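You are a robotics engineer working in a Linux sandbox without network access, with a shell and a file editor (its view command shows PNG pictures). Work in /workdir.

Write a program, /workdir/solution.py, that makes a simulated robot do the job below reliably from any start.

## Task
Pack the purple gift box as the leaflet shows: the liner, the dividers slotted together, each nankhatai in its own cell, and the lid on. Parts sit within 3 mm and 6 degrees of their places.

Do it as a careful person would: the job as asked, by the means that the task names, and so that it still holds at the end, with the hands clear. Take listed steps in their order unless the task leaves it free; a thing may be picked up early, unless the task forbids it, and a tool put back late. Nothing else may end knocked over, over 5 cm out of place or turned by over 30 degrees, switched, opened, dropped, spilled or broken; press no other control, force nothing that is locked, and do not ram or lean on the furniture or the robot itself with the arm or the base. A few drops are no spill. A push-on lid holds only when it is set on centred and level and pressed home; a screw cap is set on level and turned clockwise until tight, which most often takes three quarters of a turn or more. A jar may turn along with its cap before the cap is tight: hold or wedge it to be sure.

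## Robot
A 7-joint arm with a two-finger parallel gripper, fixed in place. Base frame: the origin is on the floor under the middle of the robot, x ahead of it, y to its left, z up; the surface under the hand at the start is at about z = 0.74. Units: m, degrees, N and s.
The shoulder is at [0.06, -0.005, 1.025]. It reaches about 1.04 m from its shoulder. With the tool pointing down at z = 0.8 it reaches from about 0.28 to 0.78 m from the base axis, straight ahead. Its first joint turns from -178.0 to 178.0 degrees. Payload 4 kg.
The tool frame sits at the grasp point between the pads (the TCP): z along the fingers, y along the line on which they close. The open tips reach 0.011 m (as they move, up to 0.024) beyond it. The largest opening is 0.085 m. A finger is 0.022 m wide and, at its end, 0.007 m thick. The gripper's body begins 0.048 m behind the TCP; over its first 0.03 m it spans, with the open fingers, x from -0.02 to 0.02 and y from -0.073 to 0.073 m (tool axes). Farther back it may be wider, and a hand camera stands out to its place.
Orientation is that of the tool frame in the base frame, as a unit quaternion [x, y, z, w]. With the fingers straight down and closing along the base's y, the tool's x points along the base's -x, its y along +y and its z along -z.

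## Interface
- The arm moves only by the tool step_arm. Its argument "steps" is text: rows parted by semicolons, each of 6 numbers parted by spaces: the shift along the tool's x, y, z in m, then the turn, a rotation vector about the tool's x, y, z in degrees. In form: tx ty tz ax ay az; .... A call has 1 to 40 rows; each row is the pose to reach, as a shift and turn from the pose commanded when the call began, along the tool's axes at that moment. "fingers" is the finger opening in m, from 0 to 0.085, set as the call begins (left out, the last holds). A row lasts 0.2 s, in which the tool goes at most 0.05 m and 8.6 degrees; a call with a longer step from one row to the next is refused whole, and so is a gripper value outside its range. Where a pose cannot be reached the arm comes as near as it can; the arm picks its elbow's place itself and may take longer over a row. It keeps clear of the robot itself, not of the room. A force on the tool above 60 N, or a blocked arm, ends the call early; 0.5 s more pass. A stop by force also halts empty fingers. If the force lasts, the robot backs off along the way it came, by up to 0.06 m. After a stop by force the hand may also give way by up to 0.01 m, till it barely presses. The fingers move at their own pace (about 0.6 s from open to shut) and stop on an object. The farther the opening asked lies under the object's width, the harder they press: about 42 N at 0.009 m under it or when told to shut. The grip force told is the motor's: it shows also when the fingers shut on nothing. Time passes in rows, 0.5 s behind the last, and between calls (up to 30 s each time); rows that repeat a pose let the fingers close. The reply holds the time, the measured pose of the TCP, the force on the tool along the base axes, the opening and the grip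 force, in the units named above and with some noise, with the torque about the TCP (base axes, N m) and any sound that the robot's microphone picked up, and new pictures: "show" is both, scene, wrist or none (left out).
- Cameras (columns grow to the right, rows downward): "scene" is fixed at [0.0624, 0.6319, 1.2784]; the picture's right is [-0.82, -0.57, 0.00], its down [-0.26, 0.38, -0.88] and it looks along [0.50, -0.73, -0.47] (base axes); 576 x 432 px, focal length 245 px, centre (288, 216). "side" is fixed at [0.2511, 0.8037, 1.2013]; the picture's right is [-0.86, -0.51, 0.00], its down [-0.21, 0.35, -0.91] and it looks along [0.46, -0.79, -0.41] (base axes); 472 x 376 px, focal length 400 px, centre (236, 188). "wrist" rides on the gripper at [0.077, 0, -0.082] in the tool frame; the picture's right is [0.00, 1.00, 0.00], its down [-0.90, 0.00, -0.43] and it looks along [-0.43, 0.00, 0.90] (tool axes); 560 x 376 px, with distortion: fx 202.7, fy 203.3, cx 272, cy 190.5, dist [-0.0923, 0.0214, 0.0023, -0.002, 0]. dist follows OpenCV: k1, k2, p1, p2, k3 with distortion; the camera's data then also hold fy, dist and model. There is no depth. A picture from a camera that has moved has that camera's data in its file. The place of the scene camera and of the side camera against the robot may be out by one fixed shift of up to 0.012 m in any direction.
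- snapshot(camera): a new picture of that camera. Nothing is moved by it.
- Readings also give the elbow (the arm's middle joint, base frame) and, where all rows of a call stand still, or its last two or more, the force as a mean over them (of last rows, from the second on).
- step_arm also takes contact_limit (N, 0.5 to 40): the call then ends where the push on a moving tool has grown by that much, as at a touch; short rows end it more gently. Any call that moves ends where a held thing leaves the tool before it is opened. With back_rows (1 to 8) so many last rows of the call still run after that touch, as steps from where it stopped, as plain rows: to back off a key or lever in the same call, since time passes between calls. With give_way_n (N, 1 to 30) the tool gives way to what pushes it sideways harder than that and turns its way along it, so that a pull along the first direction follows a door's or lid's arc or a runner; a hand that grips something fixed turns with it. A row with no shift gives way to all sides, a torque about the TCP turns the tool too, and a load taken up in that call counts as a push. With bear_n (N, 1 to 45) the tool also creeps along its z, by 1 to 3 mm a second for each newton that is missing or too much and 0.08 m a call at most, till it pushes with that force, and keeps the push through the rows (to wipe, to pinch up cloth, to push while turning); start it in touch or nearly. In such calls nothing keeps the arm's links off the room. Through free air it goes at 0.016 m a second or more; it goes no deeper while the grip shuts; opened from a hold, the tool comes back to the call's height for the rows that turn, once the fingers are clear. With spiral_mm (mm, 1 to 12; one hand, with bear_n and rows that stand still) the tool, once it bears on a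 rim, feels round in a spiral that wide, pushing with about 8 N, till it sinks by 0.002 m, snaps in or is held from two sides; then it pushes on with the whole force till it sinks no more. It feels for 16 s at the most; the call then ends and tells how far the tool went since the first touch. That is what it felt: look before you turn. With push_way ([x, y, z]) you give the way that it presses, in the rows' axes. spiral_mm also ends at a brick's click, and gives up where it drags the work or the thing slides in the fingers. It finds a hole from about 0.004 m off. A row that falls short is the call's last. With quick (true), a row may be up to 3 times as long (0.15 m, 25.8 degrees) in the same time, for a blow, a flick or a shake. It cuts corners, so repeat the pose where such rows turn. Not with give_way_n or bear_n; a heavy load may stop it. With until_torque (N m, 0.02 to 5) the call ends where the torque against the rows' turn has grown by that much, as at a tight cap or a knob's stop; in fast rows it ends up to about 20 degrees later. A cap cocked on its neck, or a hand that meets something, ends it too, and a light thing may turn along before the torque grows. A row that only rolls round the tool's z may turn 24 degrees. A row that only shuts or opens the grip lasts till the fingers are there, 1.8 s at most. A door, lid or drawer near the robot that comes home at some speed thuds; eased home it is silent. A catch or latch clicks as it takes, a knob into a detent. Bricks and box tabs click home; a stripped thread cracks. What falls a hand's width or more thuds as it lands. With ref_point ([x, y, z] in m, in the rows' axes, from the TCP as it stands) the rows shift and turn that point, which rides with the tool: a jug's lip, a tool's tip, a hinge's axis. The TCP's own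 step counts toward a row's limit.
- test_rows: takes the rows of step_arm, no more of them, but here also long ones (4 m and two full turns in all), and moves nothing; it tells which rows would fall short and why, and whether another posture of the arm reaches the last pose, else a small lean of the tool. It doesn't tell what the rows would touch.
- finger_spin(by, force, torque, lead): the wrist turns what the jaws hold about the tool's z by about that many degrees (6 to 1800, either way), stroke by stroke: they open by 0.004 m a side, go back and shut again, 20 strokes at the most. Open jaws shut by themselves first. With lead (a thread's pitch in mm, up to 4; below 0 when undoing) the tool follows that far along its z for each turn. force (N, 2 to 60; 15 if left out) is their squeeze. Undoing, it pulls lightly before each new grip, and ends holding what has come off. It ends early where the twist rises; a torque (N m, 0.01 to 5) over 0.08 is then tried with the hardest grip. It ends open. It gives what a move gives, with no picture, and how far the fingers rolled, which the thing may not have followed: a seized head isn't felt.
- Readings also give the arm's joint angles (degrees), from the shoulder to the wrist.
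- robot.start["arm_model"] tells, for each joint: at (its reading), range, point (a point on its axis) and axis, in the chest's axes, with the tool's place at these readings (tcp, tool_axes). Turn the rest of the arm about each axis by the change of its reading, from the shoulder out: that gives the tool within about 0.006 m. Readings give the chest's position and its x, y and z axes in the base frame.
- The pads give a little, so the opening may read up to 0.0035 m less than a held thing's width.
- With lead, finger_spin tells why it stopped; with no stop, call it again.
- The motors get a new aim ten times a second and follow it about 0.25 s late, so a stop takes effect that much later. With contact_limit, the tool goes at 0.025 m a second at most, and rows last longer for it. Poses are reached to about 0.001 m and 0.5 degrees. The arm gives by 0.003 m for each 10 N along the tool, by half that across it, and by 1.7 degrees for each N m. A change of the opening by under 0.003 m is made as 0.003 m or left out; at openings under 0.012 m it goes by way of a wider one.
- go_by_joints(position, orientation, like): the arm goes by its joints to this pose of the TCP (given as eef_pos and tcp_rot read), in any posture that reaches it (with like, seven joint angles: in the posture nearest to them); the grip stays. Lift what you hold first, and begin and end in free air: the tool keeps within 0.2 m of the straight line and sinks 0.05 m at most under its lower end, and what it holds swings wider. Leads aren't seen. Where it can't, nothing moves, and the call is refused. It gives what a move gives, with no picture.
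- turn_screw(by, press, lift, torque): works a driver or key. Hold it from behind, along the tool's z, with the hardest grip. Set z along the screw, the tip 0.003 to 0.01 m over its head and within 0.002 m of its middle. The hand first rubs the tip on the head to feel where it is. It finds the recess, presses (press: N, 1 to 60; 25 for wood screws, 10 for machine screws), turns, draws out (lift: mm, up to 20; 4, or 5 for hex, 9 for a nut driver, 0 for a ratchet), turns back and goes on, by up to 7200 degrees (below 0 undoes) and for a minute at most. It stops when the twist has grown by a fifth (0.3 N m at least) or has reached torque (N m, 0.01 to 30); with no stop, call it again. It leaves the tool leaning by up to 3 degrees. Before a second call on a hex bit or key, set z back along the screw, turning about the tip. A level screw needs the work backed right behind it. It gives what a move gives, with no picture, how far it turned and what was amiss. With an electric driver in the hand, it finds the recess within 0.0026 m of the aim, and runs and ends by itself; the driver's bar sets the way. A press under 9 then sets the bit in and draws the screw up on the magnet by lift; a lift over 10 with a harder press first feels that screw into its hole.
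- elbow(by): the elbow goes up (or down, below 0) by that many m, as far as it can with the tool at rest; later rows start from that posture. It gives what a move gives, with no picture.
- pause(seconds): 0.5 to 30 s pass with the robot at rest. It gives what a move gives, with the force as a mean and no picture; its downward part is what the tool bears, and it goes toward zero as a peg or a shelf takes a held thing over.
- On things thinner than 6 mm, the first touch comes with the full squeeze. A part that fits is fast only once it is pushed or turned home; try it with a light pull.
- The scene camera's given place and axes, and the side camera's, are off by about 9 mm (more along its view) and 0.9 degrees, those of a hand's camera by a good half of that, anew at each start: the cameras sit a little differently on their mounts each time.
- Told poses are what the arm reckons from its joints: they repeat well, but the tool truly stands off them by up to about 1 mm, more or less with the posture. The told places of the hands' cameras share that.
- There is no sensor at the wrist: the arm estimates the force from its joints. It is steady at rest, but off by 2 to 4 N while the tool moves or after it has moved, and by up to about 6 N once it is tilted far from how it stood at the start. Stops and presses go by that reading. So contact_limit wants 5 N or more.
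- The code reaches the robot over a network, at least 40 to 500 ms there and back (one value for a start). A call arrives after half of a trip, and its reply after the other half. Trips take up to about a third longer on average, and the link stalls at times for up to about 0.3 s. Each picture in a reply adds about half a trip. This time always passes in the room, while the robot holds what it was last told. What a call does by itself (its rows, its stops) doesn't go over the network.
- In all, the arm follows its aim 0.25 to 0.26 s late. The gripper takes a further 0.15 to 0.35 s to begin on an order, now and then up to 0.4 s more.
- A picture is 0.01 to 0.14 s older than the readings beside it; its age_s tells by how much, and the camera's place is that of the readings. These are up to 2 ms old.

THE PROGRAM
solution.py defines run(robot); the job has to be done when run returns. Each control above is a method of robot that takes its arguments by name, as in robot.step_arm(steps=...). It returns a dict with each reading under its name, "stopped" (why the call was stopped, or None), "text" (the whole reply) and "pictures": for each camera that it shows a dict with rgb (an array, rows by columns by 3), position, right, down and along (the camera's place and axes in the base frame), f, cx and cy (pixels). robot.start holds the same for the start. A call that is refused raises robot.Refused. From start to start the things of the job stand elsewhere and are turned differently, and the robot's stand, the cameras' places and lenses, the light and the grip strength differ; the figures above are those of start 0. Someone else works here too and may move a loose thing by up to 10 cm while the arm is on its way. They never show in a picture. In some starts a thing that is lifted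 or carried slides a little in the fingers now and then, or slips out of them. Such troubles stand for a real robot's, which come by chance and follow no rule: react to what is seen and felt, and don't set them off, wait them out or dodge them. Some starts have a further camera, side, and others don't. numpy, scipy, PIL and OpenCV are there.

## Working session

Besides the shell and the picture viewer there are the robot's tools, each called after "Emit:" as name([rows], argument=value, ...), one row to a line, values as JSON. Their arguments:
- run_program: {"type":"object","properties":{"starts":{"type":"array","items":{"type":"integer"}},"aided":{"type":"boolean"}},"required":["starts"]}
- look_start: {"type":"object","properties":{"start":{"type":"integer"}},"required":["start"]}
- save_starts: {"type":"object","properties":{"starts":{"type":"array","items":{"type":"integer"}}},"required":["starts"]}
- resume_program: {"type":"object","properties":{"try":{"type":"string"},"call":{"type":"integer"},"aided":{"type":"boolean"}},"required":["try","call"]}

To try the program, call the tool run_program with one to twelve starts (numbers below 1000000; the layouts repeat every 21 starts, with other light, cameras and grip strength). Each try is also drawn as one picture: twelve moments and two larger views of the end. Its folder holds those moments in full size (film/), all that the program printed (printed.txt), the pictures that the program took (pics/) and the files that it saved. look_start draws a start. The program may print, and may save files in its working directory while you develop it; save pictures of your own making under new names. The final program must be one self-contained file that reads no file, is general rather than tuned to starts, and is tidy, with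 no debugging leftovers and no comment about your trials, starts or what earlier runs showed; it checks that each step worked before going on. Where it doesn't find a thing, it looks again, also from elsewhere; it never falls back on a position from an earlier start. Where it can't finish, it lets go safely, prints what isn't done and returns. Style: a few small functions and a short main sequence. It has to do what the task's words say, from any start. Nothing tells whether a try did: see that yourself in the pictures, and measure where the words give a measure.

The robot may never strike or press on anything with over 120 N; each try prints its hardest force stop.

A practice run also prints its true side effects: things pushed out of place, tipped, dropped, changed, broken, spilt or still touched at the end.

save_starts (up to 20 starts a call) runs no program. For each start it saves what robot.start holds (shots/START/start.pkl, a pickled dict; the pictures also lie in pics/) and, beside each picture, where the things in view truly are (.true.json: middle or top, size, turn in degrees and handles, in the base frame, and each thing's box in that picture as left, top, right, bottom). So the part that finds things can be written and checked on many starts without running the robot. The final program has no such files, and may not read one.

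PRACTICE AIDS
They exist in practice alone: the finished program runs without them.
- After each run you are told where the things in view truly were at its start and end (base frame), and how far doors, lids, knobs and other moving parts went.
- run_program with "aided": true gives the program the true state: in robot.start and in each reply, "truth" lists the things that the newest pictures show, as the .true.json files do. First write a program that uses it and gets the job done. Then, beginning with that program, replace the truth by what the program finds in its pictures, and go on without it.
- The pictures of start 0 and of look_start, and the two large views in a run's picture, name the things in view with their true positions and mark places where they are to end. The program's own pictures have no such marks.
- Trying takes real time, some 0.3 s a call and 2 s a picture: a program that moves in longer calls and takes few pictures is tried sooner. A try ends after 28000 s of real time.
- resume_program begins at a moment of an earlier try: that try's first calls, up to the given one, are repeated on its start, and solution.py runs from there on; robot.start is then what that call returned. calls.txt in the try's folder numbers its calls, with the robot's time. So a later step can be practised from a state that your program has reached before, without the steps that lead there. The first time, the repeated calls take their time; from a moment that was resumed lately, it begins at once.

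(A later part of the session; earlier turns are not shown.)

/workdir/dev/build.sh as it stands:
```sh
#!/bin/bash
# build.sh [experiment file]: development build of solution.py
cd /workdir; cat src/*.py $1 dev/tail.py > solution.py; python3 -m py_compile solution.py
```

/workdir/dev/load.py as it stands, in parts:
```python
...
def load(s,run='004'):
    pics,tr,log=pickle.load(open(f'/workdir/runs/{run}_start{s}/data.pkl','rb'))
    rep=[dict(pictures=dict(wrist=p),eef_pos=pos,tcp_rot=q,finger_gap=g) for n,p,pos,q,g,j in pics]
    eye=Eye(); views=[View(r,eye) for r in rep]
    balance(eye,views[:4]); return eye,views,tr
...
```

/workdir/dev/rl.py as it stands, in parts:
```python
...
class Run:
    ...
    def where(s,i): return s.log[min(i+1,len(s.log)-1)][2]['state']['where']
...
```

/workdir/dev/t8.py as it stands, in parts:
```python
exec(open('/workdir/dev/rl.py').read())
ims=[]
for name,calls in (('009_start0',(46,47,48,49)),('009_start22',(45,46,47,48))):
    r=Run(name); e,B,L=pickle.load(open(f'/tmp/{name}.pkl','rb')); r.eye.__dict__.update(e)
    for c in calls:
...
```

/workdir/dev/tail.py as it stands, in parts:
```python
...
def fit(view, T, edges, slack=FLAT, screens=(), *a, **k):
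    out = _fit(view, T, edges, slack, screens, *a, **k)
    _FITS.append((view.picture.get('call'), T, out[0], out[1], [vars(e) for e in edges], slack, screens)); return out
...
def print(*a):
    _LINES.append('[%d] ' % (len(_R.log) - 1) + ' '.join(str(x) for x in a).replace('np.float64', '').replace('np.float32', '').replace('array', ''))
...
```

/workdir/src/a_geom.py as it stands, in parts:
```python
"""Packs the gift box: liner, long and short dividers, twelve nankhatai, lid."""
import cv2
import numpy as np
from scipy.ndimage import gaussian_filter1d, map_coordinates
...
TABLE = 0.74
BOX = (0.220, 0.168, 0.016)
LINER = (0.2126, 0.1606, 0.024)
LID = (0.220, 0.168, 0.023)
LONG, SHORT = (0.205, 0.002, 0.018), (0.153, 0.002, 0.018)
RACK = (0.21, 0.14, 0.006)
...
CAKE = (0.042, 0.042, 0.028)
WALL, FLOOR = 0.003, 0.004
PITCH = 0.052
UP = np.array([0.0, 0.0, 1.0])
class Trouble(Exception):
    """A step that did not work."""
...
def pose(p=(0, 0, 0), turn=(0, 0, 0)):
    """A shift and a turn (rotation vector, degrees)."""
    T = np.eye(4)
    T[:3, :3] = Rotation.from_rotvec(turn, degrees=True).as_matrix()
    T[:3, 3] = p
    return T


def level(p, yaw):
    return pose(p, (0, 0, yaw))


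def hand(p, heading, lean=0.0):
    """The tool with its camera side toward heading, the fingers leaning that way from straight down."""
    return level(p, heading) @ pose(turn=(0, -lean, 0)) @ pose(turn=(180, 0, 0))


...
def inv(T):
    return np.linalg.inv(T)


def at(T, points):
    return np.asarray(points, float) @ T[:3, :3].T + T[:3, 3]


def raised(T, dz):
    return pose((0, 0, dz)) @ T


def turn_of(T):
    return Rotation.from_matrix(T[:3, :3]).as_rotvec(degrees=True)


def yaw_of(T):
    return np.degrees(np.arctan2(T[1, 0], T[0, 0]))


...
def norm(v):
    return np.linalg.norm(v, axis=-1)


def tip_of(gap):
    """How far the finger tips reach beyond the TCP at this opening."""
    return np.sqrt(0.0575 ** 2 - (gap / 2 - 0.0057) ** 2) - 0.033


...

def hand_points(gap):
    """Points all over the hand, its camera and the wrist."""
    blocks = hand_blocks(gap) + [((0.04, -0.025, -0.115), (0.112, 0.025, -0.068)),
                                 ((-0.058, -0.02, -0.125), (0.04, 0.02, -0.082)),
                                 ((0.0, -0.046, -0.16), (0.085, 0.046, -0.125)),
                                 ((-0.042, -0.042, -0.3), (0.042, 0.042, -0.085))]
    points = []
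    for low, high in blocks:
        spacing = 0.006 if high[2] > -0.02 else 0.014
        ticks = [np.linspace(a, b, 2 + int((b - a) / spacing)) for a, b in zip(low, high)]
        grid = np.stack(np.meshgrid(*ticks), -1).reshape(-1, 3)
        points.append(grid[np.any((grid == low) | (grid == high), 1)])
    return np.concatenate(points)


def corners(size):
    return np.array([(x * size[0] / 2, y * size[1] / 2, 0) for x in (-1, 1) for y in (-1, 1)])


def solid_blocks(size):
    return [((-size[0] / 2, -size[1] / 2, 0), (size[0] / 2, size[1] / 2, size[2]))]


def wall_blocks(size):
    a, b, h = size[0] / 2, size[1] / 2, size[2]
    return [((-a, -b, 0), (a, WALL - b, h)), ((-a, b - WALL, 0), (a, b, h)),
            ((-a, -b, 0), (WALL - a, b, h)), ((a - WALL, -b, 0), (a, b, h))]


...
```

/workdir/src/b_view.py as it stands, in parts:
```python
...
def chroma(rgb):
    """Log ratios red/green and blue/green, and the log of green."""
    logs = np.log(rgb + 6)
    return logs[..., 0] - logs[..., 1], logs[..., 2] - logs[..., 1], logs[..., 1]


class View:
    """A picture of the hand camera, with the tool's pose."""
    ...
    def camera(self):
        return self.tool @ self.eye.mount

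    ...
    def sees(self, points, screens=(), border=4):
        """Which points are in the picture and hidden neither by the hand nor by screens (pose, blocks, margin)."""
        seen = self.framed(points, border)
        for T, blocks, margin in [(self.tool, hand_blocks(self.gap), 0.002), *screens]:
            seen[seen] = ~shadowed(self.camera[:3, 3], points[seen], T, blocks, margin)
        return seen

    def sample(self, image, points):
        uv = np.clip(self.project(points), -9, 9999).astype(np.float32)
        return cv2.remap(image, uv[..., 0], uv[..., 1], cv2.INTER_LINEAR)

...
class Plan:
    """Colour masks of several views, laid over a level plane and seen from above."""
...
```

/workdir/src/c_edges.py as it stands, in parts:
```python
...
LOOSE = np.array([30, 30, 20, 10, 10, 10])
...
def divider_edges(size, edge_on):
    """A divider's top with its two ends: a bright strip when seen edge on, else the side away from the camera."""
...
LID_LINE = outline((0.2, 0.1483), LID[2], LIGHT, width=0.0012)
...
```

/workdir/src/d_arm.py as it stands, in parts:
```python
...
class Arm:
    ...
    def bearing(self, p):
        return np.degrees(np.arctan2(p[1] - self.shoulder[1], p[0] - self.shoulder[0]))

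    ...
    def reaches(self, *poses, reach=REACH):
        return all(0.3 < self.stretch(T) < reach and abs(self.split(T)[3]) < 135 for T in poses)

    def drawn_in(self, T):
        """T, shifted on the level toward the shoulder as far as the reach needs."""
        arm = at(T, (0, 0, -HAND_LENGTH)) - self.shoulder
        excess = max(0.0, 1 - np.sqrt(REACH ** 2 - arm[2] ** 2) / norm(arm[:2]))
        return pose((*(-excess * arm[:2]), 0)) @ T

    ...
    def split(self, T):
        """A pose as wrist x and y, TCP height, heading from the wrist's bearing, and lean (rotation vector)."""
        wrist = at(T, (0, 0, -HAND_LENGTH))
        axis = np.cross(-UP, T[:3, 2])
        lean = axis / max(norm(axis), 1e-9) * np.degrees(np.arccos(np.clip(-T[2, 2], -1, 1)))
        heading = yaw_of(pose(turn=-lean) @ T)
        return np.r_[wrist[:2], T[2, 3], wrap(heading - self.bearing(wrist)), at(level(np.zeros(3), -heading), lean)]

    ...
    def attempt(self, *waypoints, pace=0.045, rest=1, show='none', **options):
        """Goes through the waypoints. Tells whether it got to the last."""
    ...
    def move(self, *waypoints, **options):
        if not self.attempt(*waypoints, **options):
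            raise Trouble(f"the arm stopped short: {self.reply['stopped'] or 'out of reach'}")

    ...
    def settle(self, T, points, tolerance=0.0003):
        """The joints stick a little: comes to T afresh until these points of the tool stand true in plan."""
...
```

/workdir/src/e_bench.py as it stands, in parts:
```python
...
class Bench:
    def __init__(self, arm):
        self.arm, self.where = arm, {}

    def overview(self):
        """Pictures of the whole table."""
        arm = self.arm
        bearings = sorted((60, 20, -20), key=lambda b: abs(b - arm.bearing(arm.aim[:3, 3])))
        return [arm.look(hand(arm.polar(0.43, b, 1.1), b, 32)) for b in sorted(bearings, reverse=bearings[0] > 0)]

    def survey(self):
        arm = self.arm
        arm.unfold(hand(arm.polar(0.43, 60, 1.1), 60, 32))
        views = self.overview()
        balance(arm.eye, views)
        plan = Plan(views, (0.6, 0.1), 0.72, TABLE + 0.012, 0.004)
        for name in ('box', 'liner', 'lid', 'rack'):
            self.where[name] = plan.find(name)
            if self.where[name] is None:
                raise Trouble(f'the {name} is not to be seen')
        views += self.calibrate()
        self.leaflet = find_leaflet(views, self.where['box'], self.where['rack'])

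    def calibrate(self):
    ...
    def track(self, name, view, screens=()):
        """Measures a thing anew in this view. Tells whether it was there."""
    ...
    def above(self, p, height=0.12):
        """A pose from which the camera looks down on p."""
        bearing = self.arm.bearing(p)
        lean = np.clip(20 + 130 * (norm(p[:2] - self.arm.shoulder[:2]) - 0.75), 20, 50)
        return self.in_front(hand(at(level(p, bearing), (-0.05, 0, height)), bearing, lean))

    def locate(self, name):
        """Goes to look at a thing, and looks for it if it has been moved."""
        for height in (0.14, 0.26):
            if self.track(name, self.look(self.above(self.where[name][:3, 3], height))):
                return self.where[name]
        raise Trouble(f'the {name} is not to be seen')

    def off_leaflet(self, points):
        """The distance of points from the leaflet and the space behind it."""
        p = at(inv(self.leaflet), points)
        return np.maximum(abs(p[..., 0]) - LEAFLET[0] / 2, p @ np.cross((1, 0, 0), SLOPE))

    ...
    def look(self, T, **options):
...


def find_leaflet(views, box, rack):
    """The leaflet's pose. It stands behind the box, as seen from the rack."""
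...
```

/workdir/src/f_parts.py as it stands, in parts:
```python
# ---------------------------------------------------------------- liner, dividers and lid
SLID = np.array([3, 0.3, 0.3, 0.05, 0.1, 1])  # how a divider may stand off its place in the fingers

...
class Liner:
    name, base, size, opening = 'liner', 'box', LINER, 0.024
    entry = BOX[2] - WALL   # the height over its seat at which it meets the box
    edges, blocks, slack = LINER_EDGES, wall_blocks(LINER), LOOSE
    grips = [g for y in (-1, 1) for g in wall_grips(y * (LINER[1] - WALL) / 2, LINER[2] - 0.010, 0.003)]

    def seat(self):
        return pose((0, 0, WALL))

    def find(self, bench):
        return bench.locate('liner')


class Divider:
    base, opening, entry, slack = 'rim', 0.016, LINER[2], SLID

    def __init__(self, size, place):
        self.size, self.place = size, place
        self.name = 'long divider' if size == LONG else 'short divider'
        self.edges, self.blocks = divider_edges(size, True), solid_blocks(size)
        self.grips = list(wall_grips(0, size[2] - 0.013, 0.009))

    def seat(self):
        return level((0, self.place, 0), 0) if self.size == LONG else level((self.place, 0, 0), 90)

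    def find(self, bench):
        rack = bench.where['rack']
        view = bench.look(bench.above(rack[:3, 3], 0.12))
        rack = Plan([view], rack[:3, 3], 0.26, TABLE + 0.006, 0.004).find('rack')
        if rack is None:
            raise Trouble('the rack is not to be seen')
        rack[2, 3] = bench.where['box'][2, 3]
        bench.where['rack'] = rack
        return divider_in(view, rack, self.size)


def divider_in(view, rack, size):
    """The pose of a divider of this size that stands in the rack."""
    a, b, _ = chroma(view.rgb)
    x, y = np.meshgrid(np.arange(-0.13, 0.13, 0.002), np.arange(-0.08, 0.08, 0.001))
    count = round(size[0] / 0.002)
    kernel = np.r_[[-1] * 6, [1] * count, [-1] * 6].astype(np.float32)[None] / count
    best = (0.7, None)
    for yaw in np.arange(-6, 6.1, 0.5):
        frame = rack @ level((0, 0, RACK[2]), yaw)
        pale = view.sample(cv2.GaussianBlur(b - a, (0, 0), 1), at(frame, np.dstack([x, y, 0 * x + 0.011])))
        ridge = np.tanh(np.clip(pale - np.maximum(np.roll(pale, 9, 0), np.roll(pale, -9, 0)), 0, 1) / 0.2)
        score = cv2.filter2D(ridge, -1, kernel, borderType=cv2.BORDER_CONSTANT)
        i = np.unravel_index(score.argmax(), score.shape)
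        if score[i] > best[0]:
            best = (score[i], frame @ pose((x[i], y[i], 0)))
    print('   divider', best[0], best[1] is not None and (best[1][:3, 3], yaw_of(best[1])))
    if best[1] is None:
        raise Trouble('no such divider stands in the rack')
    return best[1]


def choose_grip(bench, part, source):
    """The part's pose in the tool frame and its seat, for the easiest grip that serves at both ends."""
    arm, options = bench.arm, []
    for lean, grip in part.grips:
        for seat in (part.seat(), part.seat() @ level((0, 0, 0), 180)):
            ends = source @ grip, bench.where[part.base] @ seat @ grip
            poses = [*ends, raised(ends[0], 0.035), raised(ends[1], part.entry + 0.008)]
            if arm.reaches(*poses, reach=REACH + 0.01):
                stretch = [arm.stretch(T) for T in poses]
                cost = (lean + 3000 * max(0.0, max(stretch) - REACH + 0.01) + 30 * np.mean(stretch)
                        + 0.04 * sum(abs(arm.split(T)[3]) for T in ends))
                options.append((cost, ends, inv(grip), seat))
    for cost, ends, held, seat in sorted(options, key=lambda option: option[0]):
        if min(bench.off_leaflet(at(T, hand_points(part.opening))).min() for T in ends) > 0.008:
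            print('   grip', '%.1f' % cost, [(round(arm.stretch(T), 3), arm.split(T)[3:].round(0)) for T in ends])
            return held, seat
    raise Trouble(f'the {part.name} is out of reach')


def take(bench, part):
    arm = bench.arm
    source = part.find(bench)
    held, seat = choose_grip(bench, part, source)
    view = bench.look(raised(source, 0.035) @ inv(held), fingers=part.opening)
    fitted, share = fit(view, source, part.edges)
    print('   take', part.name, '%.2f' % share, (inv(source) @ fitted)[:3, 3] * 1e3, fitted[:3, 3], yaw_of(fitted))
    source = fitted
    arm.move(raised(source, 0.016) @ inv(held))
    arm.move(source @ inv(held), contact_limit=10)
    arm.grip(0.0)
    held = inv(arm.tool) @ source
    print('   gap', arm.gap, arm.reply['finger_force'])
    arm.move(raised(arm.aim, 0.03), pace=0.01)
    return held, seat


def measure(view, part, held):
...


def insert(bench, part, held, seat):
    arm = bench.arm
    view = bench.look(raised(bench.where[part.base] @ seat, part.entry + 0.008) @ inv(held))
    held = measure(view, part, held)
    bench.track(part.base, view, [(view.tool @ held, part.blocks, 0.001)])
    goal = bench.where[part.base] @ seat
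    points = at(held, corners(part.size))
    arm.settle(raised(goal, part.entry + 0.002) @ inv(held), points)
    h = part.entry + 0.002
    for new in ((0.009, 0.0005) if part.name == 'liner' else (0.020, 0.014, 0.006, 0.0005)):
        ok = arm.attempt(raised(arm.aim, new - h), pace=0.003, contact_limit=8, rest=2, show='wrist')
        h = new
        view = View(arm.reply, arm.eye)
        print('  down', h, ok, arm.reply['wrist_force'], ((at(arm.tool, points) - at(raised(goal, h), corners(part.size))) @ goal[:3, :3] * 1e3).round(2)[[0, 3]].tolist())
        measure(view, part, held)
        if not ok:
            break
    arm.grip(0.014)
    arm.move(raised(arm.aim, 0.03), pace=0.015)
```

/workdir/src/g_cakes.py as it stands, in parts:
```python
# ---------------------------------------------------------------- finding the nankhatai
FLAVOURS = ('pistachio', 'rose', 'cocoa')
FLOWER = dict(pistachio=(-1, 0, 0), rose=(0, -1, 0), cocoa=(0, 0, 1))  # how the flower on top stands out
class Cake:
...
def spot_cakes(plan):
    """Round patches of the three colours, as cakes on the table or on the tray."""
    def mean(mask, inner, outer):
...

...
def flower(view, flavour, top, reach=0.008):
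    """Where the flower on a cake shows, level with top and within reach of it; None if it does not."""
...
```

View /workdir/v/a.png

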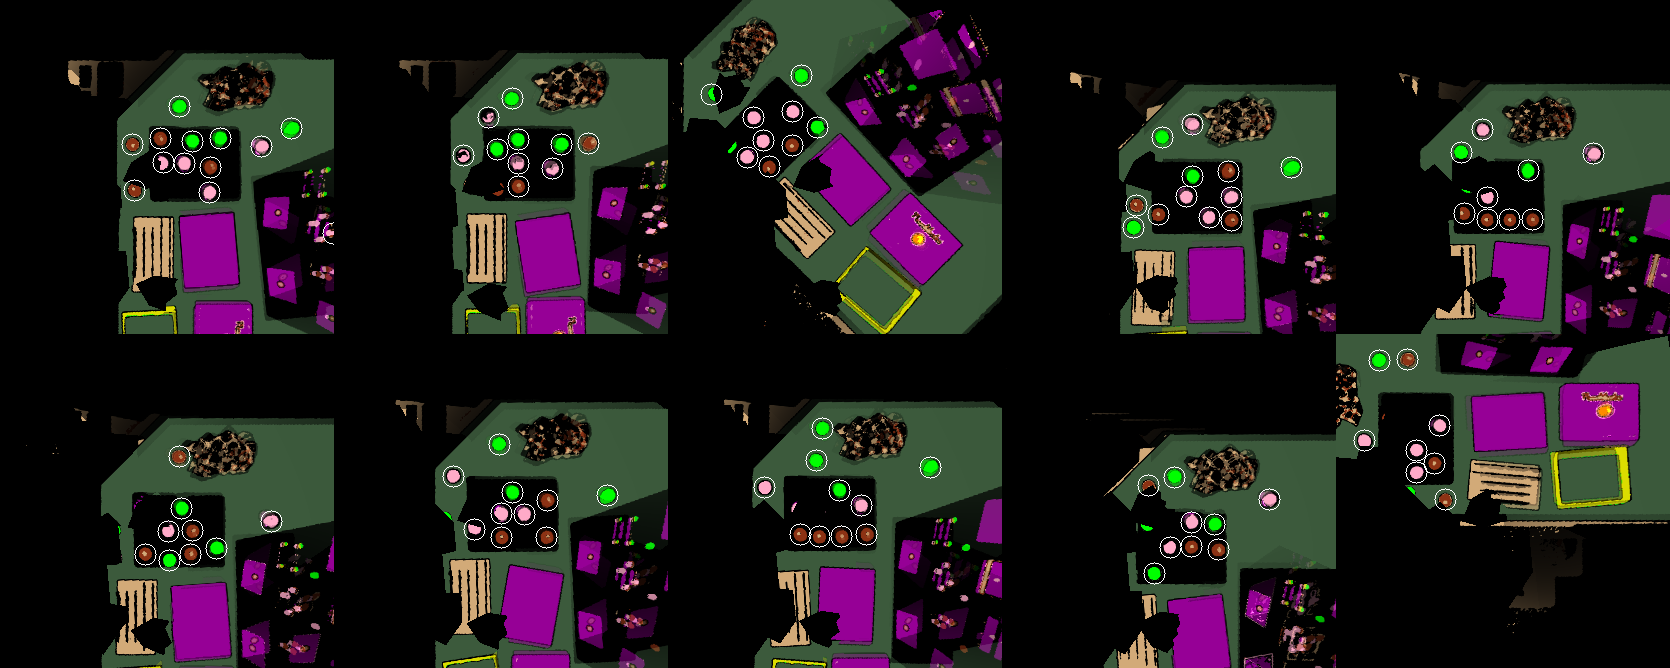

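```bash
cd /workdir && cat >> src/g_cakes.py <<'E'


def list_cakes(bench, views, centre, half):
    """Brings the list of loose cakes up to date with what these views show."""
    plan = Plan(views, centre, half, TABLE + 0.022, 0.003)
    seen = cv2.erode(plan.seen, np.ones((17, 17)), borderValue=0)

    def in_sight(cake):
        j, i = np.round((cake.p[:2] - plan.points[0, 0, :2]) / plan.step).astype(int)
        return 0 <= min(i, j) and max(i, j) < len(seen) and seen[i, j]

    def loose(cake):
        return bench.off_leaflet(cake.p) > 0 and np.any(abs(at(inv(bench.where['rim']), cake.p))[:2] > np.array(BOX[:2]) / 2)

    bench.cakes = [c for c in bench.cakes if not in_sight(c)] + [c for c in spot_cakes(plan) if in_sight(c) and loose(c)]


def triangulate(sightings, guess):
    """The point nearest to the rays (view, point), held loosely to the guessed height."""
    A, b = [0.1 * UP[None]], [0.1 * guess[2:]]
    for view, point in sightings:
        way = point - view.camera[:3, 3]
        across = np.eye(3) - np.outer(way, way) / (way @ way)
        A, b = A + [across], b + [across @ point]
    return np.linalg.lstsq(np.concatenate(A), np.concatenate(b), rcond=None)[0]


# ---------------------------------------------------------------- packing the nankhatai
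CAKE_OPEN, CAKE_HOLD, CAKE_LOOSE = 0.056, 0.0402, 0.047
CAKE_HOVER = 0.036


class Relief:
    """How high things stand round a spot, on a millimetre grid."""

    def __init__(self, bench, centre, but=None):
        self.corner, self.maps = centre[:2] - 0.35, {}
        shapes = [(T, block) for T, blocks in bench.solids() for block in blocks]
        tops = [(T[2, 3] + high[2], at(T, corners(np.subtract(high, low))[[0, 1, 3, 2]] + np.add(low, high) / 2))
                for T, (low, high) in shapes]
        circle = np.array([at(level((0, 0, 0), a), (1, 0, 0)) for a in range(0, 360, 15)])
        tops += [(cake.p[2] + z, cake.p + r * circle) for cake in bench.cakes + bench.packed if cake is not but
                 for r, z in ((0.021, 0.019), (0.0195, 0.022), (0.017, 0.025), (0.013, 0.028))]
        self.heights = np.full((700, 700), TABLE, np.float32)
        for z, polygon in sorted(tops, key=lambda top: top[0]):
            cv2.fillConvexPoly(self.heights, self.cells(polygon), float(z))

    def cells(self, points):
        return np.round((points[:, :2] - self.corner) * 1000).astype(np.int32)

    def rise(self, points, margin):
        """How far these points have to rise to be clear of all that stands within margin (mm) of them."""
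        if margin not in self.maps:
            disc = cv2.getStructuringElement(cv2.MORPH_ELLIPSE, (2 * margin + 1,) * 2)
            self.maps[margin] = cv2.dilate(self.heights, disc)
        j, i = np.clip(self.cells(points), 0, 699).T
        return np.max(self.maps[margin][i, j] - points[:, 2])


def cake_grip(p, heading, lean):
    return hand(p + 0.016 * UP, heading, lean) @ pose((0.0057 * np.sin(np.radians(lean)), 0, 0.004 - tip_of(CAKE[0])))


def clutter(view, cake):
    """A function that tells how high the cloth or the tray's rim may stand under given points."""
    a, b, _ = chroma(cv2.GaussianBlur(view.rgb, (0, 0), 1))
    colours = view.colours()
    other = ~(colours['table'] | colours['pistachio'] | colours['rose'] | colours['purple'])
    heights = (other * np.where(b - a < -0.15, 0.05, 0.017)).astype(np.float32)

    def under(points):
        low = points * (1, 1, 0) + (TABLE + 0.015) * UP
        known = view.sees(low) & (norm(low[:, :2] - cake.p[:2]) > 0.027)
        return TABLE + view.sample(heights, low[None])[0] * known
    return under


def set_downs(bench, relief, p, lean):
    """Tool poses that let a cake go over p, as low as the fingers allow, with their costs."""
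    arm, points = bench.arm, hand_points(CAKE_LOOSE)
    for heading in yaw_of(bench.where['rim']) + np.arange(0, 360, 15):
        T = cake_grip(p, heading, lean)
        if arm.reaches(T, raised(T, CAKE_HOVER)) and bench.off_leaflet(at(T, points)).min() > 0.012:
            drop = max(0.0, relief.rise(at(T, points), 2) + 0.001)
            yield 1000 * drop + 0.03 * abs(arm.split(T)[3]), heading, drop


def pick_ups(bench, relief, cake, lean, under):
    """Headings for taking a cake, with costs that grow as the room round the hand shrinks."""
    arm, points = bench.arm, hand_points(CAKE_OPEN)
    for turn in range(-120, 121, 8):
        T = cake_grip(cake.p, arm.bearing(cake.p) + turn, lean)
        if arm.reaches(T, raised(T, 0.04)):
            world = at(T, points)
            low, room = world[world[:, 2] < TABLE + 0.055], bench.off_leaflet(world).min()
            tight = [relief.rise(low, margin) > -0.002 for margin in (2, 5, 9)]
            if room > 0.004 and not tight[0]:
                near = np.concatenate([low, cake.p + (low - cake.p) * (1.2, 1.2, 1)])
                soft = np.mean(np.maximum(under(near) - near[:, 2], 0))
                yield 10 * sum(tight) + 1500 * max(0.0, 0.02 - room) + 3000 * soft + 0.03 * abs(turn), arm.bearing(cake.p) + turn


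def plan_cake(bench, cake, place, view):
    """The lean, and the headings for taking the cake and for setting it down."""
    here, there, under = Relief(bench, cake.p, cake), Relief(bench, place, cake), clutter(view, cake)
    best = (np.inf,)
    for lean in range(0, 73, 4):
        if 0.4 * lean < best[0]:
            up = min(pick_ups(bench, here, cake, lean, under), default=None)
            down = up and min(set_downs(bench, there, place, lean), default=None)
            if down:
                best = min(best, (0.4 * lean + up[0] + down[0], lean, up[1], down[1], down[2]))
    if len(best) == 1:
        raise Trouble(f'there is no way to take the {cake.flavour} nankhatai')
    print('   plan', np.array(best) * (1, 1, 1, 1, 1000))
    return best[1:]


def pack_cake(bench, flavour, cell):
    arm = bench.arm
    if not any(c.flavour == flavour for c in bench.cakes):
        list_cakes(bench, bench.overview(), (0.6, 0.25), 0.6)
    old = min((c for c in bench.cakes if c.flavour == flavour), key=lambda c: norm(c.p - arm.shoulder))
    first = bench.look(bench.above(old.p, 0.11), fingers=0.085)
    list_cakes(bench, [first], old.p, 0.2)
    cake = min((c for c in bench.cakes if c.flavour == flavour), key=lambda c: norm(c.p - old.p))
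    top = flower(first, flavour, cake.p + CAKE[2] * UP)
    print('   cake', old.p, cake.p, cake.score, flower.score, top)
    cake.p = top - CAKE[2] * UP
    lean, heading, final, drop = plan_cake(bench, cake, at(bench.where['rim'], cell), first)
    second = bench.look(raised(cake_grip(cake.p, heading, lean), 0.04), fingers=CAKE_OPEN)
    again = flower(second, flavour, top)
    cake.p = triangulate([(first, top), (second, again)], top) - CAKE[2] * UP
    print('   again', flower.score, (again - top) * 1e3, cake.p * 1e3)
    grasp = cake_grip(cake.p, heading, lean)
    arm.move(raised(grasp, 0.02))
    arm.move(grasp, contact_limit=6)
    arm.grip(CAKE_HOLD)
    held = at(inv(arm.tool), cake.p + CAKE[2] * UP) * (1, 0, 1)
    print('   gap', arm.gap, arm.reply['finger_force'])
    bench.cakes.remove(cake)
    arm.move(raised(arm.aim, 0.03), pace=0.015)
    view = bench.look(raised(cake_grip(at(bench.where['rim'], cell), final, lean), CAKE_HOVER))
    seen = flower(view, flavour, at(view.tool, held))
    print('   in hand', flower.score, seen is not None and (at(inv(view.tool), seen) - held) * 1e3, arm.gap, arm.reply['finger_force'])
    bench.track('rim', view, [(level(at(view.tool, held) - CAKE[2] * UP, 0), solid_blocks(CAKE), 0.002)])
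    place = at(bench.where['rim'], cell)
    T = cake_grip(place, final, lean)
    T[:2, 3] += (place - at(T, held))[:2]
    arm.move(raised(T, drop + 0.012))
    arm.move(raised(T, drop), contact_limit=6)
    miss = at(inv(bench.where['rim']), at(arm.tool, held)) - cell
    arm.grip(CAKE_LOOSE)
    view = arm.look(arm.drawn_in(raised(arm.aim, 0.04)), pace=0.02)
    bench.track('rim', view)
    place = at(bench.where['rim'], cell)
    seen = flower(view, flavour, place + CAKE[2] * UP)
    print('   landed', flower.score, miss * 1e3, seen is not None and (at(inv(bench.where['rim']), seen) - cell) * 1e3)
    bench.packed.append(Cake(flavour, place))


LEAFLET_PATTERN = ('pcrp', 'rccr', 'prcp')  # the rows of cells from far to near, each from left to right


def cells_of(flavour):
    return [np.array(((column - 1.5) * PITCH, (1 - row) * PITCH, 0)) for row, letters in enumerate(LEAFLET_PATTERN)
            for column, letter in enumerate(letters) if letter == flavour[0]]
E
python3 - <<'E'
p='src/e_bench.py'; s=open(p).read()
s=s.replace("self.arm, self.where = arm, {}\n","""self.arm, self.where = arm, {}
        self.cakes, self.packed = [], []

    def solids(self):
        \"\"\"The poses and blocks of the things that a hand has to keep clear of.\"\"\"
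        rim = self.where['rim']
        grid = [(rim @ level((0, y * PITCH, 0), 0), solid_blocks(LONG)) for y in (-0.5, 0.5)]
        grid += [(rim @ level((x * PITCH, 0, 0), 90), solid_blocks(SHORT)) for x in (-1, 0, 1)]
        return grid + [(rim, wall_blocks(LINER)), (raised(rim, -FLOOR), wall_blocks(BOX)),
                       (self.where['rack'], solid_blocks((*RACK[:2], 0.016))), (self.where['lid'], solid_blocks(LID))]
""")
s=s.replace("""        views += self.calibrate()
        self.leaflet = find_leaflet(views, self.where['box'], self.where['rack'])
""","""        self.leaflet = find_leaflet(views + self.calibrate(), self.where['box'], self.where['rack'])
        self.where['lid'][2, 3] = self.where['box'][2, 3]
        return views
""")
open(p,'w').write(s)
p='src/a_geom.py'; s=open(p).read()
s=s.replace("def hand_points(gap):","@cache\ndef hand_points(gap):").replace("import cv2\n","from functools import cache\n\nimport cv2\n")
open(p,'w').write(s)
p='src/f_parts.py'; s=open(p).read()
s=s.replace("SLID = np.array([3, 0.3, 0.3, 0.05, 0.1, 1])","SLID = np.array([5, 3, 0.01, 0.01, 0.01, 3])")
s=s.replace("""    entry = BOX[2] - WALL   # the height over its seat at which it meets the box
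""","""    entry, release = BOX[2] - FLOOR, 0.005   # the heights over its seat at which it meets the box, and is let go
""").replace("LINER[2] - 0.010, 0.003)]","LINER[2] - 0.016, 0.011)]")
s=s.replace("""        return pose((0, 0, WALL))

    def find(self, bench):
        return bench.locate('liner')
""","""        return pose((0, 0, FLOOR))

    def aside(self, held):
        return np.array((0.014, 0.013 * np.sign(held[1, 3]), 0))

    def find(self, bench):
        return bench.locate('liner')


def knob_grips():
    for lean in range(15, 64, 3):
        centre = (0, 0, LID[2] + 0.011 + 0.007 * np.sin(np.radians(lean)))
        for heading in range(0, 360, 10):
            yield lean, hand(centre, heading, lean) @ pose((0, 0, 0.007 - tip_of(0.03)))


class Lid:
    name, base, size, opening = 'lid', 'rim', LID, 0.055
    entry, release = FLOOR + LINER[2] - BOX[2], 0.0
    edges, blocks, slack = LID_LINE, solid_blocks(LID), LOOSE
    grips = list(knob_grips())

    def seat(self):
        return pose((0, 0, BOX[2] - FLOOR))

    def aside(self, held):
        return np.array((-0.035, 0, 0))

    def find(self, bench):
        return bench.locate('lid')
""")
s=s.replace("base, opening, entry, slack = 'rim', 0.016, LINER[2], SLID","base, opening, entry, release, slack = 'rim', 0.016, LINER[2], 0.0005, SLID")
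s=s.replace("""    def find(self, bench):
        rack =""","""    def aside(self, held):
        return np.zeros(3)

    def find(self, bench):
        rack =""")
s=s.replace("a, b, _ = chroma(view.rgb)\n","a, b, light = chroma(view.rgb)\n")
s=s.replace("""        pale = view.sample(cv2.GaussianBlur(b - a, (0, 0), 1), at(frame, np.dstack([x, y, 0 * x + 0.011])))
        ridge = np.tanh(np.clip(pale - np.maximum(np.roll(pale, 9, 0), np.roll(pale, -9, 0)), 0, 1) / 0.2)
""","""        blue = view.sample(b + light, at(frame, np.dstack([x, y, 0 * x + size[2]])))
        ridge = np.tanh(np.clip(blue - np.maximum(np.roll(blue, 3, 0), np.roll(blue, -3, 0)), 0, 1) / 0.25)
""")
s=s.replace("raised(ends[1], part.entry + 0.008)]","raised(ends[1], part.entry + 0.012)]")
s=s.replace("    for lean, grip in part.grips:\n        for seat in (part.seat(), part.seat() @ level((0, 0, 0), 180)):\n","""    seats = [part.seat(), part.seat() @ level((0, 0, 0), 180)]
    seat = min(seats, key=lambda seat: abs(yaw_of(inv(source) @ bench.where[part.base] @ seat)))
    for lean, grip in part.grips:
        for seat in seats if isinstance(part, Divider) else [seat]:
""")
a=s.index("def insert(")
s=s[:a]+'''def insert(bench, part, held, seat):
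    arm = bench.arm
    hover = raised(bench.where[part.base] @ seat, part.entry + 0.012) @ inv(held)
    aside = at(level(np.zeros(3), yaw_of(hover)), part.aside(held) * (1, -1, 1))
    view = bench.look(arm.drawn_in(pose(aside) @ hover) if aside.any() else hover)
    held = measure(view, part, held)
    bench.track(part.base, view, [(view.tool @ held, part.blocks, 0.001)])
    goal = bench.where[part.base] @ seat
    points = at(held, corners(part.size))
    arm.move(raised(goal, part.entry + 0.008) @ inv(held))
    arm.settle(raised(goal, part.entry + 0.003) @ inv(held), points, 0.0004)
    h = part.entry + 0.003
    for new in (part.release,):
        ok = arm.attempt(raised(arm.aim, new - h), pace=0.003, contact_limit=8, rest=2, show='wrist')
        h = new
        view = View(arm.reply, arm.eye)
        print('  down', h, ok, arm.reply['wrist_force'], ((at(arm.tool, points) - at(raised(goal, h), corners(part.size))) @ goal[:3, :3] * 1e3).round(2)[[0, 3]].tolist())
        measure(view, part, held)
    arm.grip(0.014 if part.name != 'lid' else 0.05)
    arm.move(arm.drawn_in(raised(arm.aim, 0.03)), pace=0.015)
'''
open(p,'w').write(s)
E
cat > dev/e2.py <<'E'

def run(robot):
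    arm=Arm(robot); bench=Bench(arm); views=bench.survey()
    parts=[Liner()]+[Divider(LONG,y) for y in (-0.026,0.026)]+[Divider(SHORT,x) for x in (0,-0.052,0.052)]
    for i,part in enumerate(parts):
        print('==',part.name)
        held,seat=take(bench,part)
        insert(bench,part,held,seat)
        if i==0: bench.where['rim']=bench.where['box']@pose((0,0,FLOOR))
        view=bench.look(bench.above(bench.where['rim'][:3,3],0.1),fingers=0.085); bench.track('rim',view)
        out=[]
        for q in parts[1:i+1]:
            T0=bench.where['rim']@q.seat(); T,sh=fit(view,T0,divider_edges(q.size,abs(at(inv(T0),view.camera[:3,3])[1])<0.01))
            out.append(('%.2f'%sh,((inv(T0)@T)[:2,3]*1e3).round(1).tolist(),'%.2f'%yaw_of(inv(T0)@T)))
        print('   placed',out)
    list_cakes(bench,views,(0.6,0.25),0.6); print([(c.flavour[0],c.p.round(3).tolist()) for c in bench.cakes])
    for f in FLAVOURS:
        for cell in cells_of(f):
            print('==',f,cell)
            try: pack_cake(bench,f,cell)
            except Trouble as e:
                print('TROUBLE',e)
                if 'no way' not in str(e): raise
    print('== lid'); part=Lid(); held,seat=take(bench,part); insert(bench,part,held,seat)
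    view=bench.look(bench.above(bench.where['rim'][:3,3],0.14),fingers=0.085)
    T0=bench.where['rim']@seat; T,sh=fit(view,T0,LID_LINE,LOOSE); print('lid',sh,(inv(T0)@T)[:3,3]*1e3,turn_of(inv(T0)@T))
E
dev/build.sh dev/e2.py; OMP_NUM_THREADS=1 python3 - <<'E'
exec(open('/workdir/dev/rl.py').read())
for name,calls in (('009_start0',(33,53)),('009_start22',(36,52))):
    r=Run(name); e,B,L=pickle.load(open(f'/tmp/{name}.pkl','rb')); r.eye.__dict__.update(e)
    for c in calls:
        v=r.view(c); rack=Plan([v],(0.55,0),0.26,0.746,0.004).find('rack')
        for z in (LONG,SHORT): divider_in(v,rack,z)
E
```

```text
   divider 0.9543642 (array([ 0.581, -0.006,  0.746]), np.float64(89.49999999999999))
   divider 0.9781659 (array([ 0.503, -0.005,  0.746]), np.float64(88.99999999999999))
   divider 0.8766649 (array([ 0.608, -0.006,  0.746]), np.float64(89.99999999999999))
   divider 0.9804429 (array([ 0.505, -0.006,  0.746]), np.float64(89.99999999999999))
   divider 0.93710554 (array([0.58 , 0.002, 0.746]), np.float64(89.49999999999999))
   divider 0.9826803 (array([0.554, 0.002, 0.746]), np.float64(90.5))
   divider 0.8698692 (array([0.606, 0.002, 0.746]), np.float64(89.99999999999999))
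   divider 0.98289853 (array([0.554, 0.002, 0.746]), np.float64(90.5))
```

Emit:
run_program(starts=[0,23,30])

```text
start 0: the program ran to its end; ended at 198 s after 91 calls; force stops 0; side effects: none; picture: runs/010_start0/film.png
truly, at the start (base frame, m): gift box middle [0.728, -0.001, 0.748], turned -85.0 degrees; gold liner middle [0.55, -0.29, 0.752], turned -87.0 degrees; long divider middle [0.608, -0.007, 0.755], turned -90.0 degrees; long divider middle [0.582, -0.007, 0.755], turned -90.0 degrees; short divider middle [0.556, -0.007, 0.755], turned -90.0 degrees; short divider middle [0.53, -0.006, 0.755], turned -90.0 degrees; short divider middle [0.504, -0.006, 0.755], turned -90.0 degrees; pistachio nankhatai middle [0.98, 0.367, 0.754], turned 56.0 degrees; pistachio nankhatai middle [0.677, 0.327, 0.758], turned 120.0 degrees; pistachio nankhatai middle [0.761, 0.335, 0.758], turned -176.0 degrees; pistachio nankhatai middle [0.639, 0.432, 0.754], turned -171.0 degrees; rose nankhatai middle [0.584, 0.26, 0.758], turned -90.0 degrees; rose nankhatai middle [0.652, 0.26, 0.758], turned -90.0 degrees; rose nankhatai middle [0.728, 0.173, 0.758], turned -35.0 degrees; rose nankhatai middle [0.889, 0.313, 0.754], turned -59.0 degrees; cocoa nankhatai middle [0.58, 0.334, 0.758], turned 20.0 degrees
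truly, at the end (base frame, m): gift box middle [0.727, -0.001, 0.748], turned -86.0 degrees; gold liner middle [0.728, -0.002, 0.756], turned -85.0 degrees; long divider middle [0.754, 0.001, 0.753], turned -85.0 degrees; long divider middle [0.702, -0.003, 0.753], turned 95.0 degrees; short divider middle [0.732, -0.053, 0.753], turned 5.0 degrees; short divider middle [0.565, 0.006, 0.752], turned -66.0 degrees; short divider middle [0.728, -0.001, 0.753], turned 4.0 degrees; pistachio nankhatai middle [0.98, 0.367, 0.754], turned 56.0 degrees; pistachio nankhatai middle [0.677, 0.327, 0.758], turned 120.0 degrees; pistachio nankhatai middle [0.761, 0.335, 0.758], turned -176.0 degrees; pistachio nankhatai middle [0.639, 0.432, 0.754], turned -171.0 degrees; rose nankhatai middle [0.584, 0.26, 0.758], turned -90.0 degrees; rose nankhatai middle [0.652, 0.26, 0.758], turned -90.0 degrees; rose nankhatai middle [0.728, 0.173, 0.758], turned -35.0 degrees; rose nankhatai middle [0.889, 0.313, 0.754], turned -59.0 degrees; cocoa nankhatai middle [0.58, 0.334, 0.758], turned 20.0 degrees

start 23: the program ran to its end; ended at 264 s after 122 calls; force stops 0; side effects: none; picture: runs/010_start23/film.png
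truly, at the start (base frame, m): gift box middle [0.634, 0.21, 0.748], turned -47.0 degrees; gold liner middle [0.724, -0.12, 0.752], turned -41.0 degrees; long divider middle [0.517, 0.126, 0.755], turned -46.0 degrees; long divider middle [0.498, 0.108, 0.755], turned -46.0 degrees; short divider middle [0.479, 0.09, 0.755], turned -46.0 degrees; short divider middle [0.461, 0.072, 0.755], turned -46.0 degrees; short divider middle [0.442, 0.053, 0.755], turned -46.0 degrees; pistachio nankhatai middle [0.243, 0.466, 0.754], turned -84.0 degrees; pistachio nankhatai middle [0.499, 0.525, 0.754], turned -54.0 degrees; pistachio nankhatai middle [0.28, 0.311, 0.758], turned 81.0 degrees; pistachio nankhatai middle [0.546, 0.369, 0.758], turned -10.0 degrees; rose nankhatai middle [0.335, 0.279, 0.758], turned -45.0 degrees; rose nankhatai middle [0.383, 0.327, 0.758], turned -45.0 degrees; rose nankhatai middle [0.473, 0.415, 0.758], turned -170.0 degrees; rose nankhatai middle [0.356, 0.397, 0.758], turned 3.0 degrees; cocoa nankhatai middle [0.26, 0.21, 0.754], turned -155.0 degrees
truly, at the end (base frame, m): gift box middle [0.634, 0.21, 0.748], turned -48.0 degrees; gold liner middle [0.634, 0.21, 0.756], turned -48.0 degrees; long divider middle [0.653, 0.228, 0.753], turned -48.0 degrees; long divider middle [0.615, 0.193, 0.753], turned -47.0 degrees; short divider middle [0.669, 0.172, 0.753], turned 42.0 degrees; short divider middle [0.598, 0.249, 0.753], turned 43.0 degrees; short divider middle [0.634, 0.211, 0.753], turned 43.0 degrees; pistachio nankhatai middle [0.544, 0.234, 0.758], turned -124.0 degrees; pistachio nankhatai middle [0.499, 0.525, 0.754], turned -54.0 degrees; pistachio nankhatai middle [0.648, 0.117, 0.758], turned 77.0 degrees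; pistachio nankhatai middle [0.546, 0.369, 0.758], turned -10.0 degrees; rose nankhatai middle [0.335, 0.279, 0.758], turned -45.0 degrees; rose nankhatai middle [0.383, 0.327, 0.758], turned -45.0 degrees; rose nankhatai middle [0.473, 0.415, 0.758], turned -170.0 degrees; rose nankhatai middle [0.356, 0.397, 0.758], turned 3.0 degrees; cocoa nankhatai middle [0.26, 0.21, 0.754], turned -155.0 degrees

start 30: the program ran to its end; ended at 48 s after 16 calls; force stops 0; side effects: none; picture: runs/010_start30/film.png
truly, at the start (base frame, m): gift box middle [0.621, 0.487, 0.748], turned 3.0 degrees; gold liner middle [0.869, 0.323, 0.752], turned 5.0 degrees; long divider middle [0.613, 0.353, 0.755], turned -5.0 degrees; long divider middle [0.61, 0.327, 0.755], turned -5.0 degrees; short divider middle [0.608, 0.301, 0.755], turned -5.0 degrees; short divider middle [0.606, 0.275, 0.755], turned -5.0 degrees; short divider middle [0.604, 0.249, 0.755], turned -5.0 degrees; pistachio nankhatai middle [0.245, 0.252, 0.754], turned -133.0 degrees; pistachio nankhatai middle [0.23, 0.673, 0.754], turned 73.0 degrees; pistachio nankhatai middle [0.312, 0.268, 0.754], turned -179.0 degrees; pistachio nankhatai middle [0.064, 0.417, 0.754], turned -168.0 degrees; rose nankhatai middle [0.34, 0.334, 0.758], turned 0.0 degrees; rose nankhatai middle [0.34, 0.402, 0.758], turned 0.0 degrees; rose nankhatai middle [0.41, 0.475, 0.758], turned 136.0 degrees; rose nankhatai middle [0.186, 0.426, 0.754], turned 94.0 degrees; cocoa nankhatai middle [0.26, 0.495, 0.758], turned 70.0 degrees
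truly, at the end (base frame, m): gift box middle [0.621, 0.487, 0.748], turned 3.0 degrees; gold liner middle [0.869, 0.323, 0.752], turned 4.0 degrees; long divider middle [0.613, 0.353, 0.755], turned -5.0 degrees; long divider middle [0.61, 0.327, 0.755], turned -5.0 degrees; short divider middle [0.608, 0.301, 0.755], turned -5.0 degrees; short divider middle [0.606, 0.275, 0.755], turned -5.0 degrees; short divider middle [0.604, 0.249, 0.755], turned -5.0 degrees; pistachio nankhatai middle [0.245, 0.252, 0.754], turned -133.0 degrees; pistachio nankhatai middle [0.23, 0.673, 0.754], turned 73.0 degrees; pistachio nankhatai middle [0.312, 0.268, 0.754], turned -179.0 degrees; pistachio nankhatai middle [0.064, 0.417, 0.754], turned -168.0 degrees; rose nankhatai middle [0.34, 0.334, 0.758], turned 0.0 degrees; rose nankhatai middle [0.34, 0.402, 0.758], turned 0.0 degrees; rose nankhatai middle [0.41, 0.475, 0.758], turned 136.0 degrees; rose nankhatai middle [0.186, 0.426, 0.754], turned 94.0 degrees; cocoa nankhatai middle [0.26, 0.495, 0.758], turned 70.0 degrees
```

```bash
cd /workdir; cut -c1-190 runs/010_start0/notes.txt | head -150; tail -n 3 runs/010_start{23,30}/notes.txt | cut -c1-500
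```

```text
[10] cal 0.9351851851851852 [-1.427 -1.238  4.957] [ 0.728 -0.001  0.74 ] 94.48474017295139
[10] leaflet 0.8296296296296296 [0.893 0.003 0.74 ] -83.90993751786095 136.49512
[10] == liner
[11]    track liner 0.98 [0.141 0.236 0.   ] 0.00
[11]    grip 22.0 [((0.505), ([-52.,   0.,  -0.,   0.])), ((0.593), ([-85.,   0.,   0.,   0.]))]
[12]    take liner 0.86 [0.162 0.163 0.   ] [ 0.55 -0.29  0.74] 92.76164770097
[15]    gap 0.0027 36.3
[17]    held 0.80 [0.066 2.362 0.325] [ 0.186  0.637 -0.153]
[17]    track box 0.87 [-0.208 -0.028  0.   ] -0.14
[22]    settle 3 [[-0.49, -0.13], [-0.5, -0.04], [-0.36, -0.12], [-0.37, -0.03]]
[23]   down 0.005 True [0.1, -0.9, 2.7] [[-0.07, 0.05, -0.3], [0.03, -0.08, 0.24]]
[23]    held 0.89 [-0.27   0.034 -0.405] [-0.416 -0.404  0.086]
[26]    track rim 1.00 [-0.507 -0.79   0.   ] 0.15
[26]    placed []
[26] == long divider
[27]    divider 0.9346629 (([ 0.607, -0.006,  0.746]), (89.99999999999999))
[27]    grip 25.8 [((0.551), ([-90.,   0.,   0.,   0.])), ((0.696), ([-86.,   0.,  -0.,   0.]))]
[28]    take long divider 1.00 [-1.07  -0.069  0.   ] [ 0.607 -0.007  0.746] 89.59965402730823
[31]    gap 0.002 35.9
[33]    held 1.00 [-0.031  0.919  0.   ] [-0.     0.    -0.155]
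[33]    track rim 0.94 [-0.307  0.103  0.   ] -0.07
[35]    settle 0 [[0.2, -0.29], [0.2, -0.29], [0.03, -0.3], [0.03, -0.3]]
[36]   down 0.0005 True [1.4, -0.2, 0.5] [[0.3, -0.13, -0.41], [0.3, 0.04, -0.38]]
[36]    held 1.00 [-0.006  0.013  0.   ] [-0.     0.    -0.012]
[39]    track rim 1.00 [ 0.179 -0.117  0.   ] 0.11
[39]    placed [('0.93', [0.6, -0.4], '-0.01')]
[39] == long divider
[40]    divider 0.94146353 (([ 0.58 , -0.006,  0.746]), (89.49999999999999))
[40]    grip 24.6 [((0.524), ([90.,  0.,  0.,  0.])), ((0.644), ([-86.,   0.,  -0.,   0.]))]
[41]    take long divider 1.00 [-0.479 -0.777  0.   ] [ 0.581 -0.007  0.746] 89.5668484560917
[44]    gap 0.002 36.3
[46]    held 1.00 [-0.018 -0.104  0.   ] [ 0.    -0.    -0.279]
[46]    track rim 0.97 [0.038 0.267 0.   ] -0.00
[50]    settle 2 [[0.17, -0.17], [0.17, -0.17], [-0.03, -0.18], [-0.03, -0.18]]
[51]   down 0.0005 True [-0.2, 0.6, 1.3] [[-0.36, 0.12, -0.19], [-0.35, -0.08, 0.18]]
[51]    held 1.00 [-0.001 -0.018  0.   ] [ 0.    -0.    -0.016]
[54]    track rim 1.00 [ 0.013 -0.315  0.   ] 0.04
[54]    placed [('1.00', [0.6, -0.4], '0.02'), ('0.93', [0.6, 0.0], '-0.00')]
[54] == short divider
[55]    divider 0.98150337 (([ 0.502, -0.006,  0.746]), (89.99999999999999))
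[55]    grip 20.6 [((0.447), ([-90.,   0.,   0.,   0.])), ((0.67), ([ 4., -0., -0.,  0.]))]
[56]    take short divider 1.00 [-0.135  0.253  0.   ] [ 0.502 -0.006  0.746] 89.45485248698807
[59]    gap 0.002 35.2
[61]    held 1.00 [0.168 0.66  0.   ] [-0.     0.    -0.044]
[61]    track rim 1.00 [ 0.089 -0.105  0.   ] -0.00
[65]    settle 2 [[0.36, -0.45], [0.35, -0.45], [0.3, 0.39], [0.29, 0.39]]
[66]   down 0.0005 True [0.6, -0.4, -0.3] [[-0.14, 0.26, 0.22], [-0.14, -0.58, -0.22]]
[66]    held 1.00 [-0.016  0.028  0.   ] [-0. -0. -0.]
[69]    track rim 1.00 [0.117 0.241 0.   ] 0.00
[69]    placed [('0.93', [0.7, -0.4], '0.00'), ('1.00', [0.3, -0.0], '-0.00'), ('1.00', [-0.4, -0.2], '-0.13')]
[69] == short divider
[70]    divider 0.9818935 (([ 0.553, -0.006,  0.746]), (89.99999999999999))
[70]    grip 21.6 [((0.497), ([-90.,   0.,   0.,   0.])), ((0.676), ([ 9., -0., -0.,  0.]))]
[71]    take short divider 1.00 [-0.609  0.345  0.   ] [ 0.553 -0.007  0.746] 89.51312276548246
[74]    gap 0.002 35.6
[76]    held 1.00 [0.15  0.633 0.   ] [-0.     0.    -0.011]
[76]    track rim 0.85 [0.023 0.161 0.   ] -0.01
[80]    settle 2 [[0.35, 0.17], [0.35, 0.17], [0.36, 0.05], [0.36, 0.05]]
[81]   down 0.0005 True [0.6, 0.7, -0.3] [[0.05, 0.03, 0.2], [0.05, 0.15, 0.19]]
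[81]    held 1.00 [0.038 0.017 0.   ] [-0.    0.   -0.01]
[84]    track rim 1.00 [-0.154 -0.315 -0.   ] 0.02
[84]    placed [('1.00', [0.5, -0.4], '0.01'), ('1.00', [0.4, -0.0], '-0.01'), ('1.00', [-0.4, -0.2], '-0.15'), ('1.00', [-0.1, -0.1], '0.17')]
[84] == short divider
[85]    divider 0.9787863 (([ 0.526, -0.006,  0.746]), (89.99999999999999))
[85]    grip 20.8 [((0.47), ([-90.,   0.,   0.,   0.])), ((0.668), ([-0., -0., -0.,  0.]))]
[86]    take short divider 1.00 [-0.018  0.463  0.   ] [ 0.526 -0.006  0.746] 89.55180872404445
[89]    gap 0.002 35.6
[91]    STOP stopped in row 7: the held thing left the tool; the commanded pose is now the measured one | 
CRASH File "solution.py", line 678, in look | return self.arm.look(*self.way(T), **options) | File "solution.py", line 549, in look | self.move(*(waypoints or [self.aim]), rest=2, show='wris
==> runs/010_start23/notes.txt <==
[121] == pistachio [-0.078 -0.052  0.   ]
[122]    cake [0.546 0.37  0.74 ] [0.547 0.368 0.74 ] ((0.99999994), (0.4729518)) 0.7427578 None
CRASH try: _run(_R) | File "solution.py", line 1099, in run | try: pack_cake(bench,f,cell) | File "solution.py", line 1041, in pack_cake | cake.p = top - CAKE[2] * UP | TypeError: unsupported operand type(s) for -: 'NoneType' and 'float'

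==> runs/010_start30/notes.txt <==
[15]    gap 0.0027 38.7
[16]    STOP stopped in row 4: the held thing left the tool; the commanded pose is now the measured one | 
CRASH File "solution.py", line 1086, in run | held,seat=take(bench,part) | File "solution.py", line 834, in take | arm.move(raised(arm.aim, 0.03), pace=0.01) | File "solution.py", line 546, in move | raise Trouble(f"the arm stopped short: {self.reply['stopped'] or 'out of reach'}") | <run_path>.Trouble: the arm stopped short: stopped in row 4: the held thing left the tool; the commanded pose is now the measured one
```

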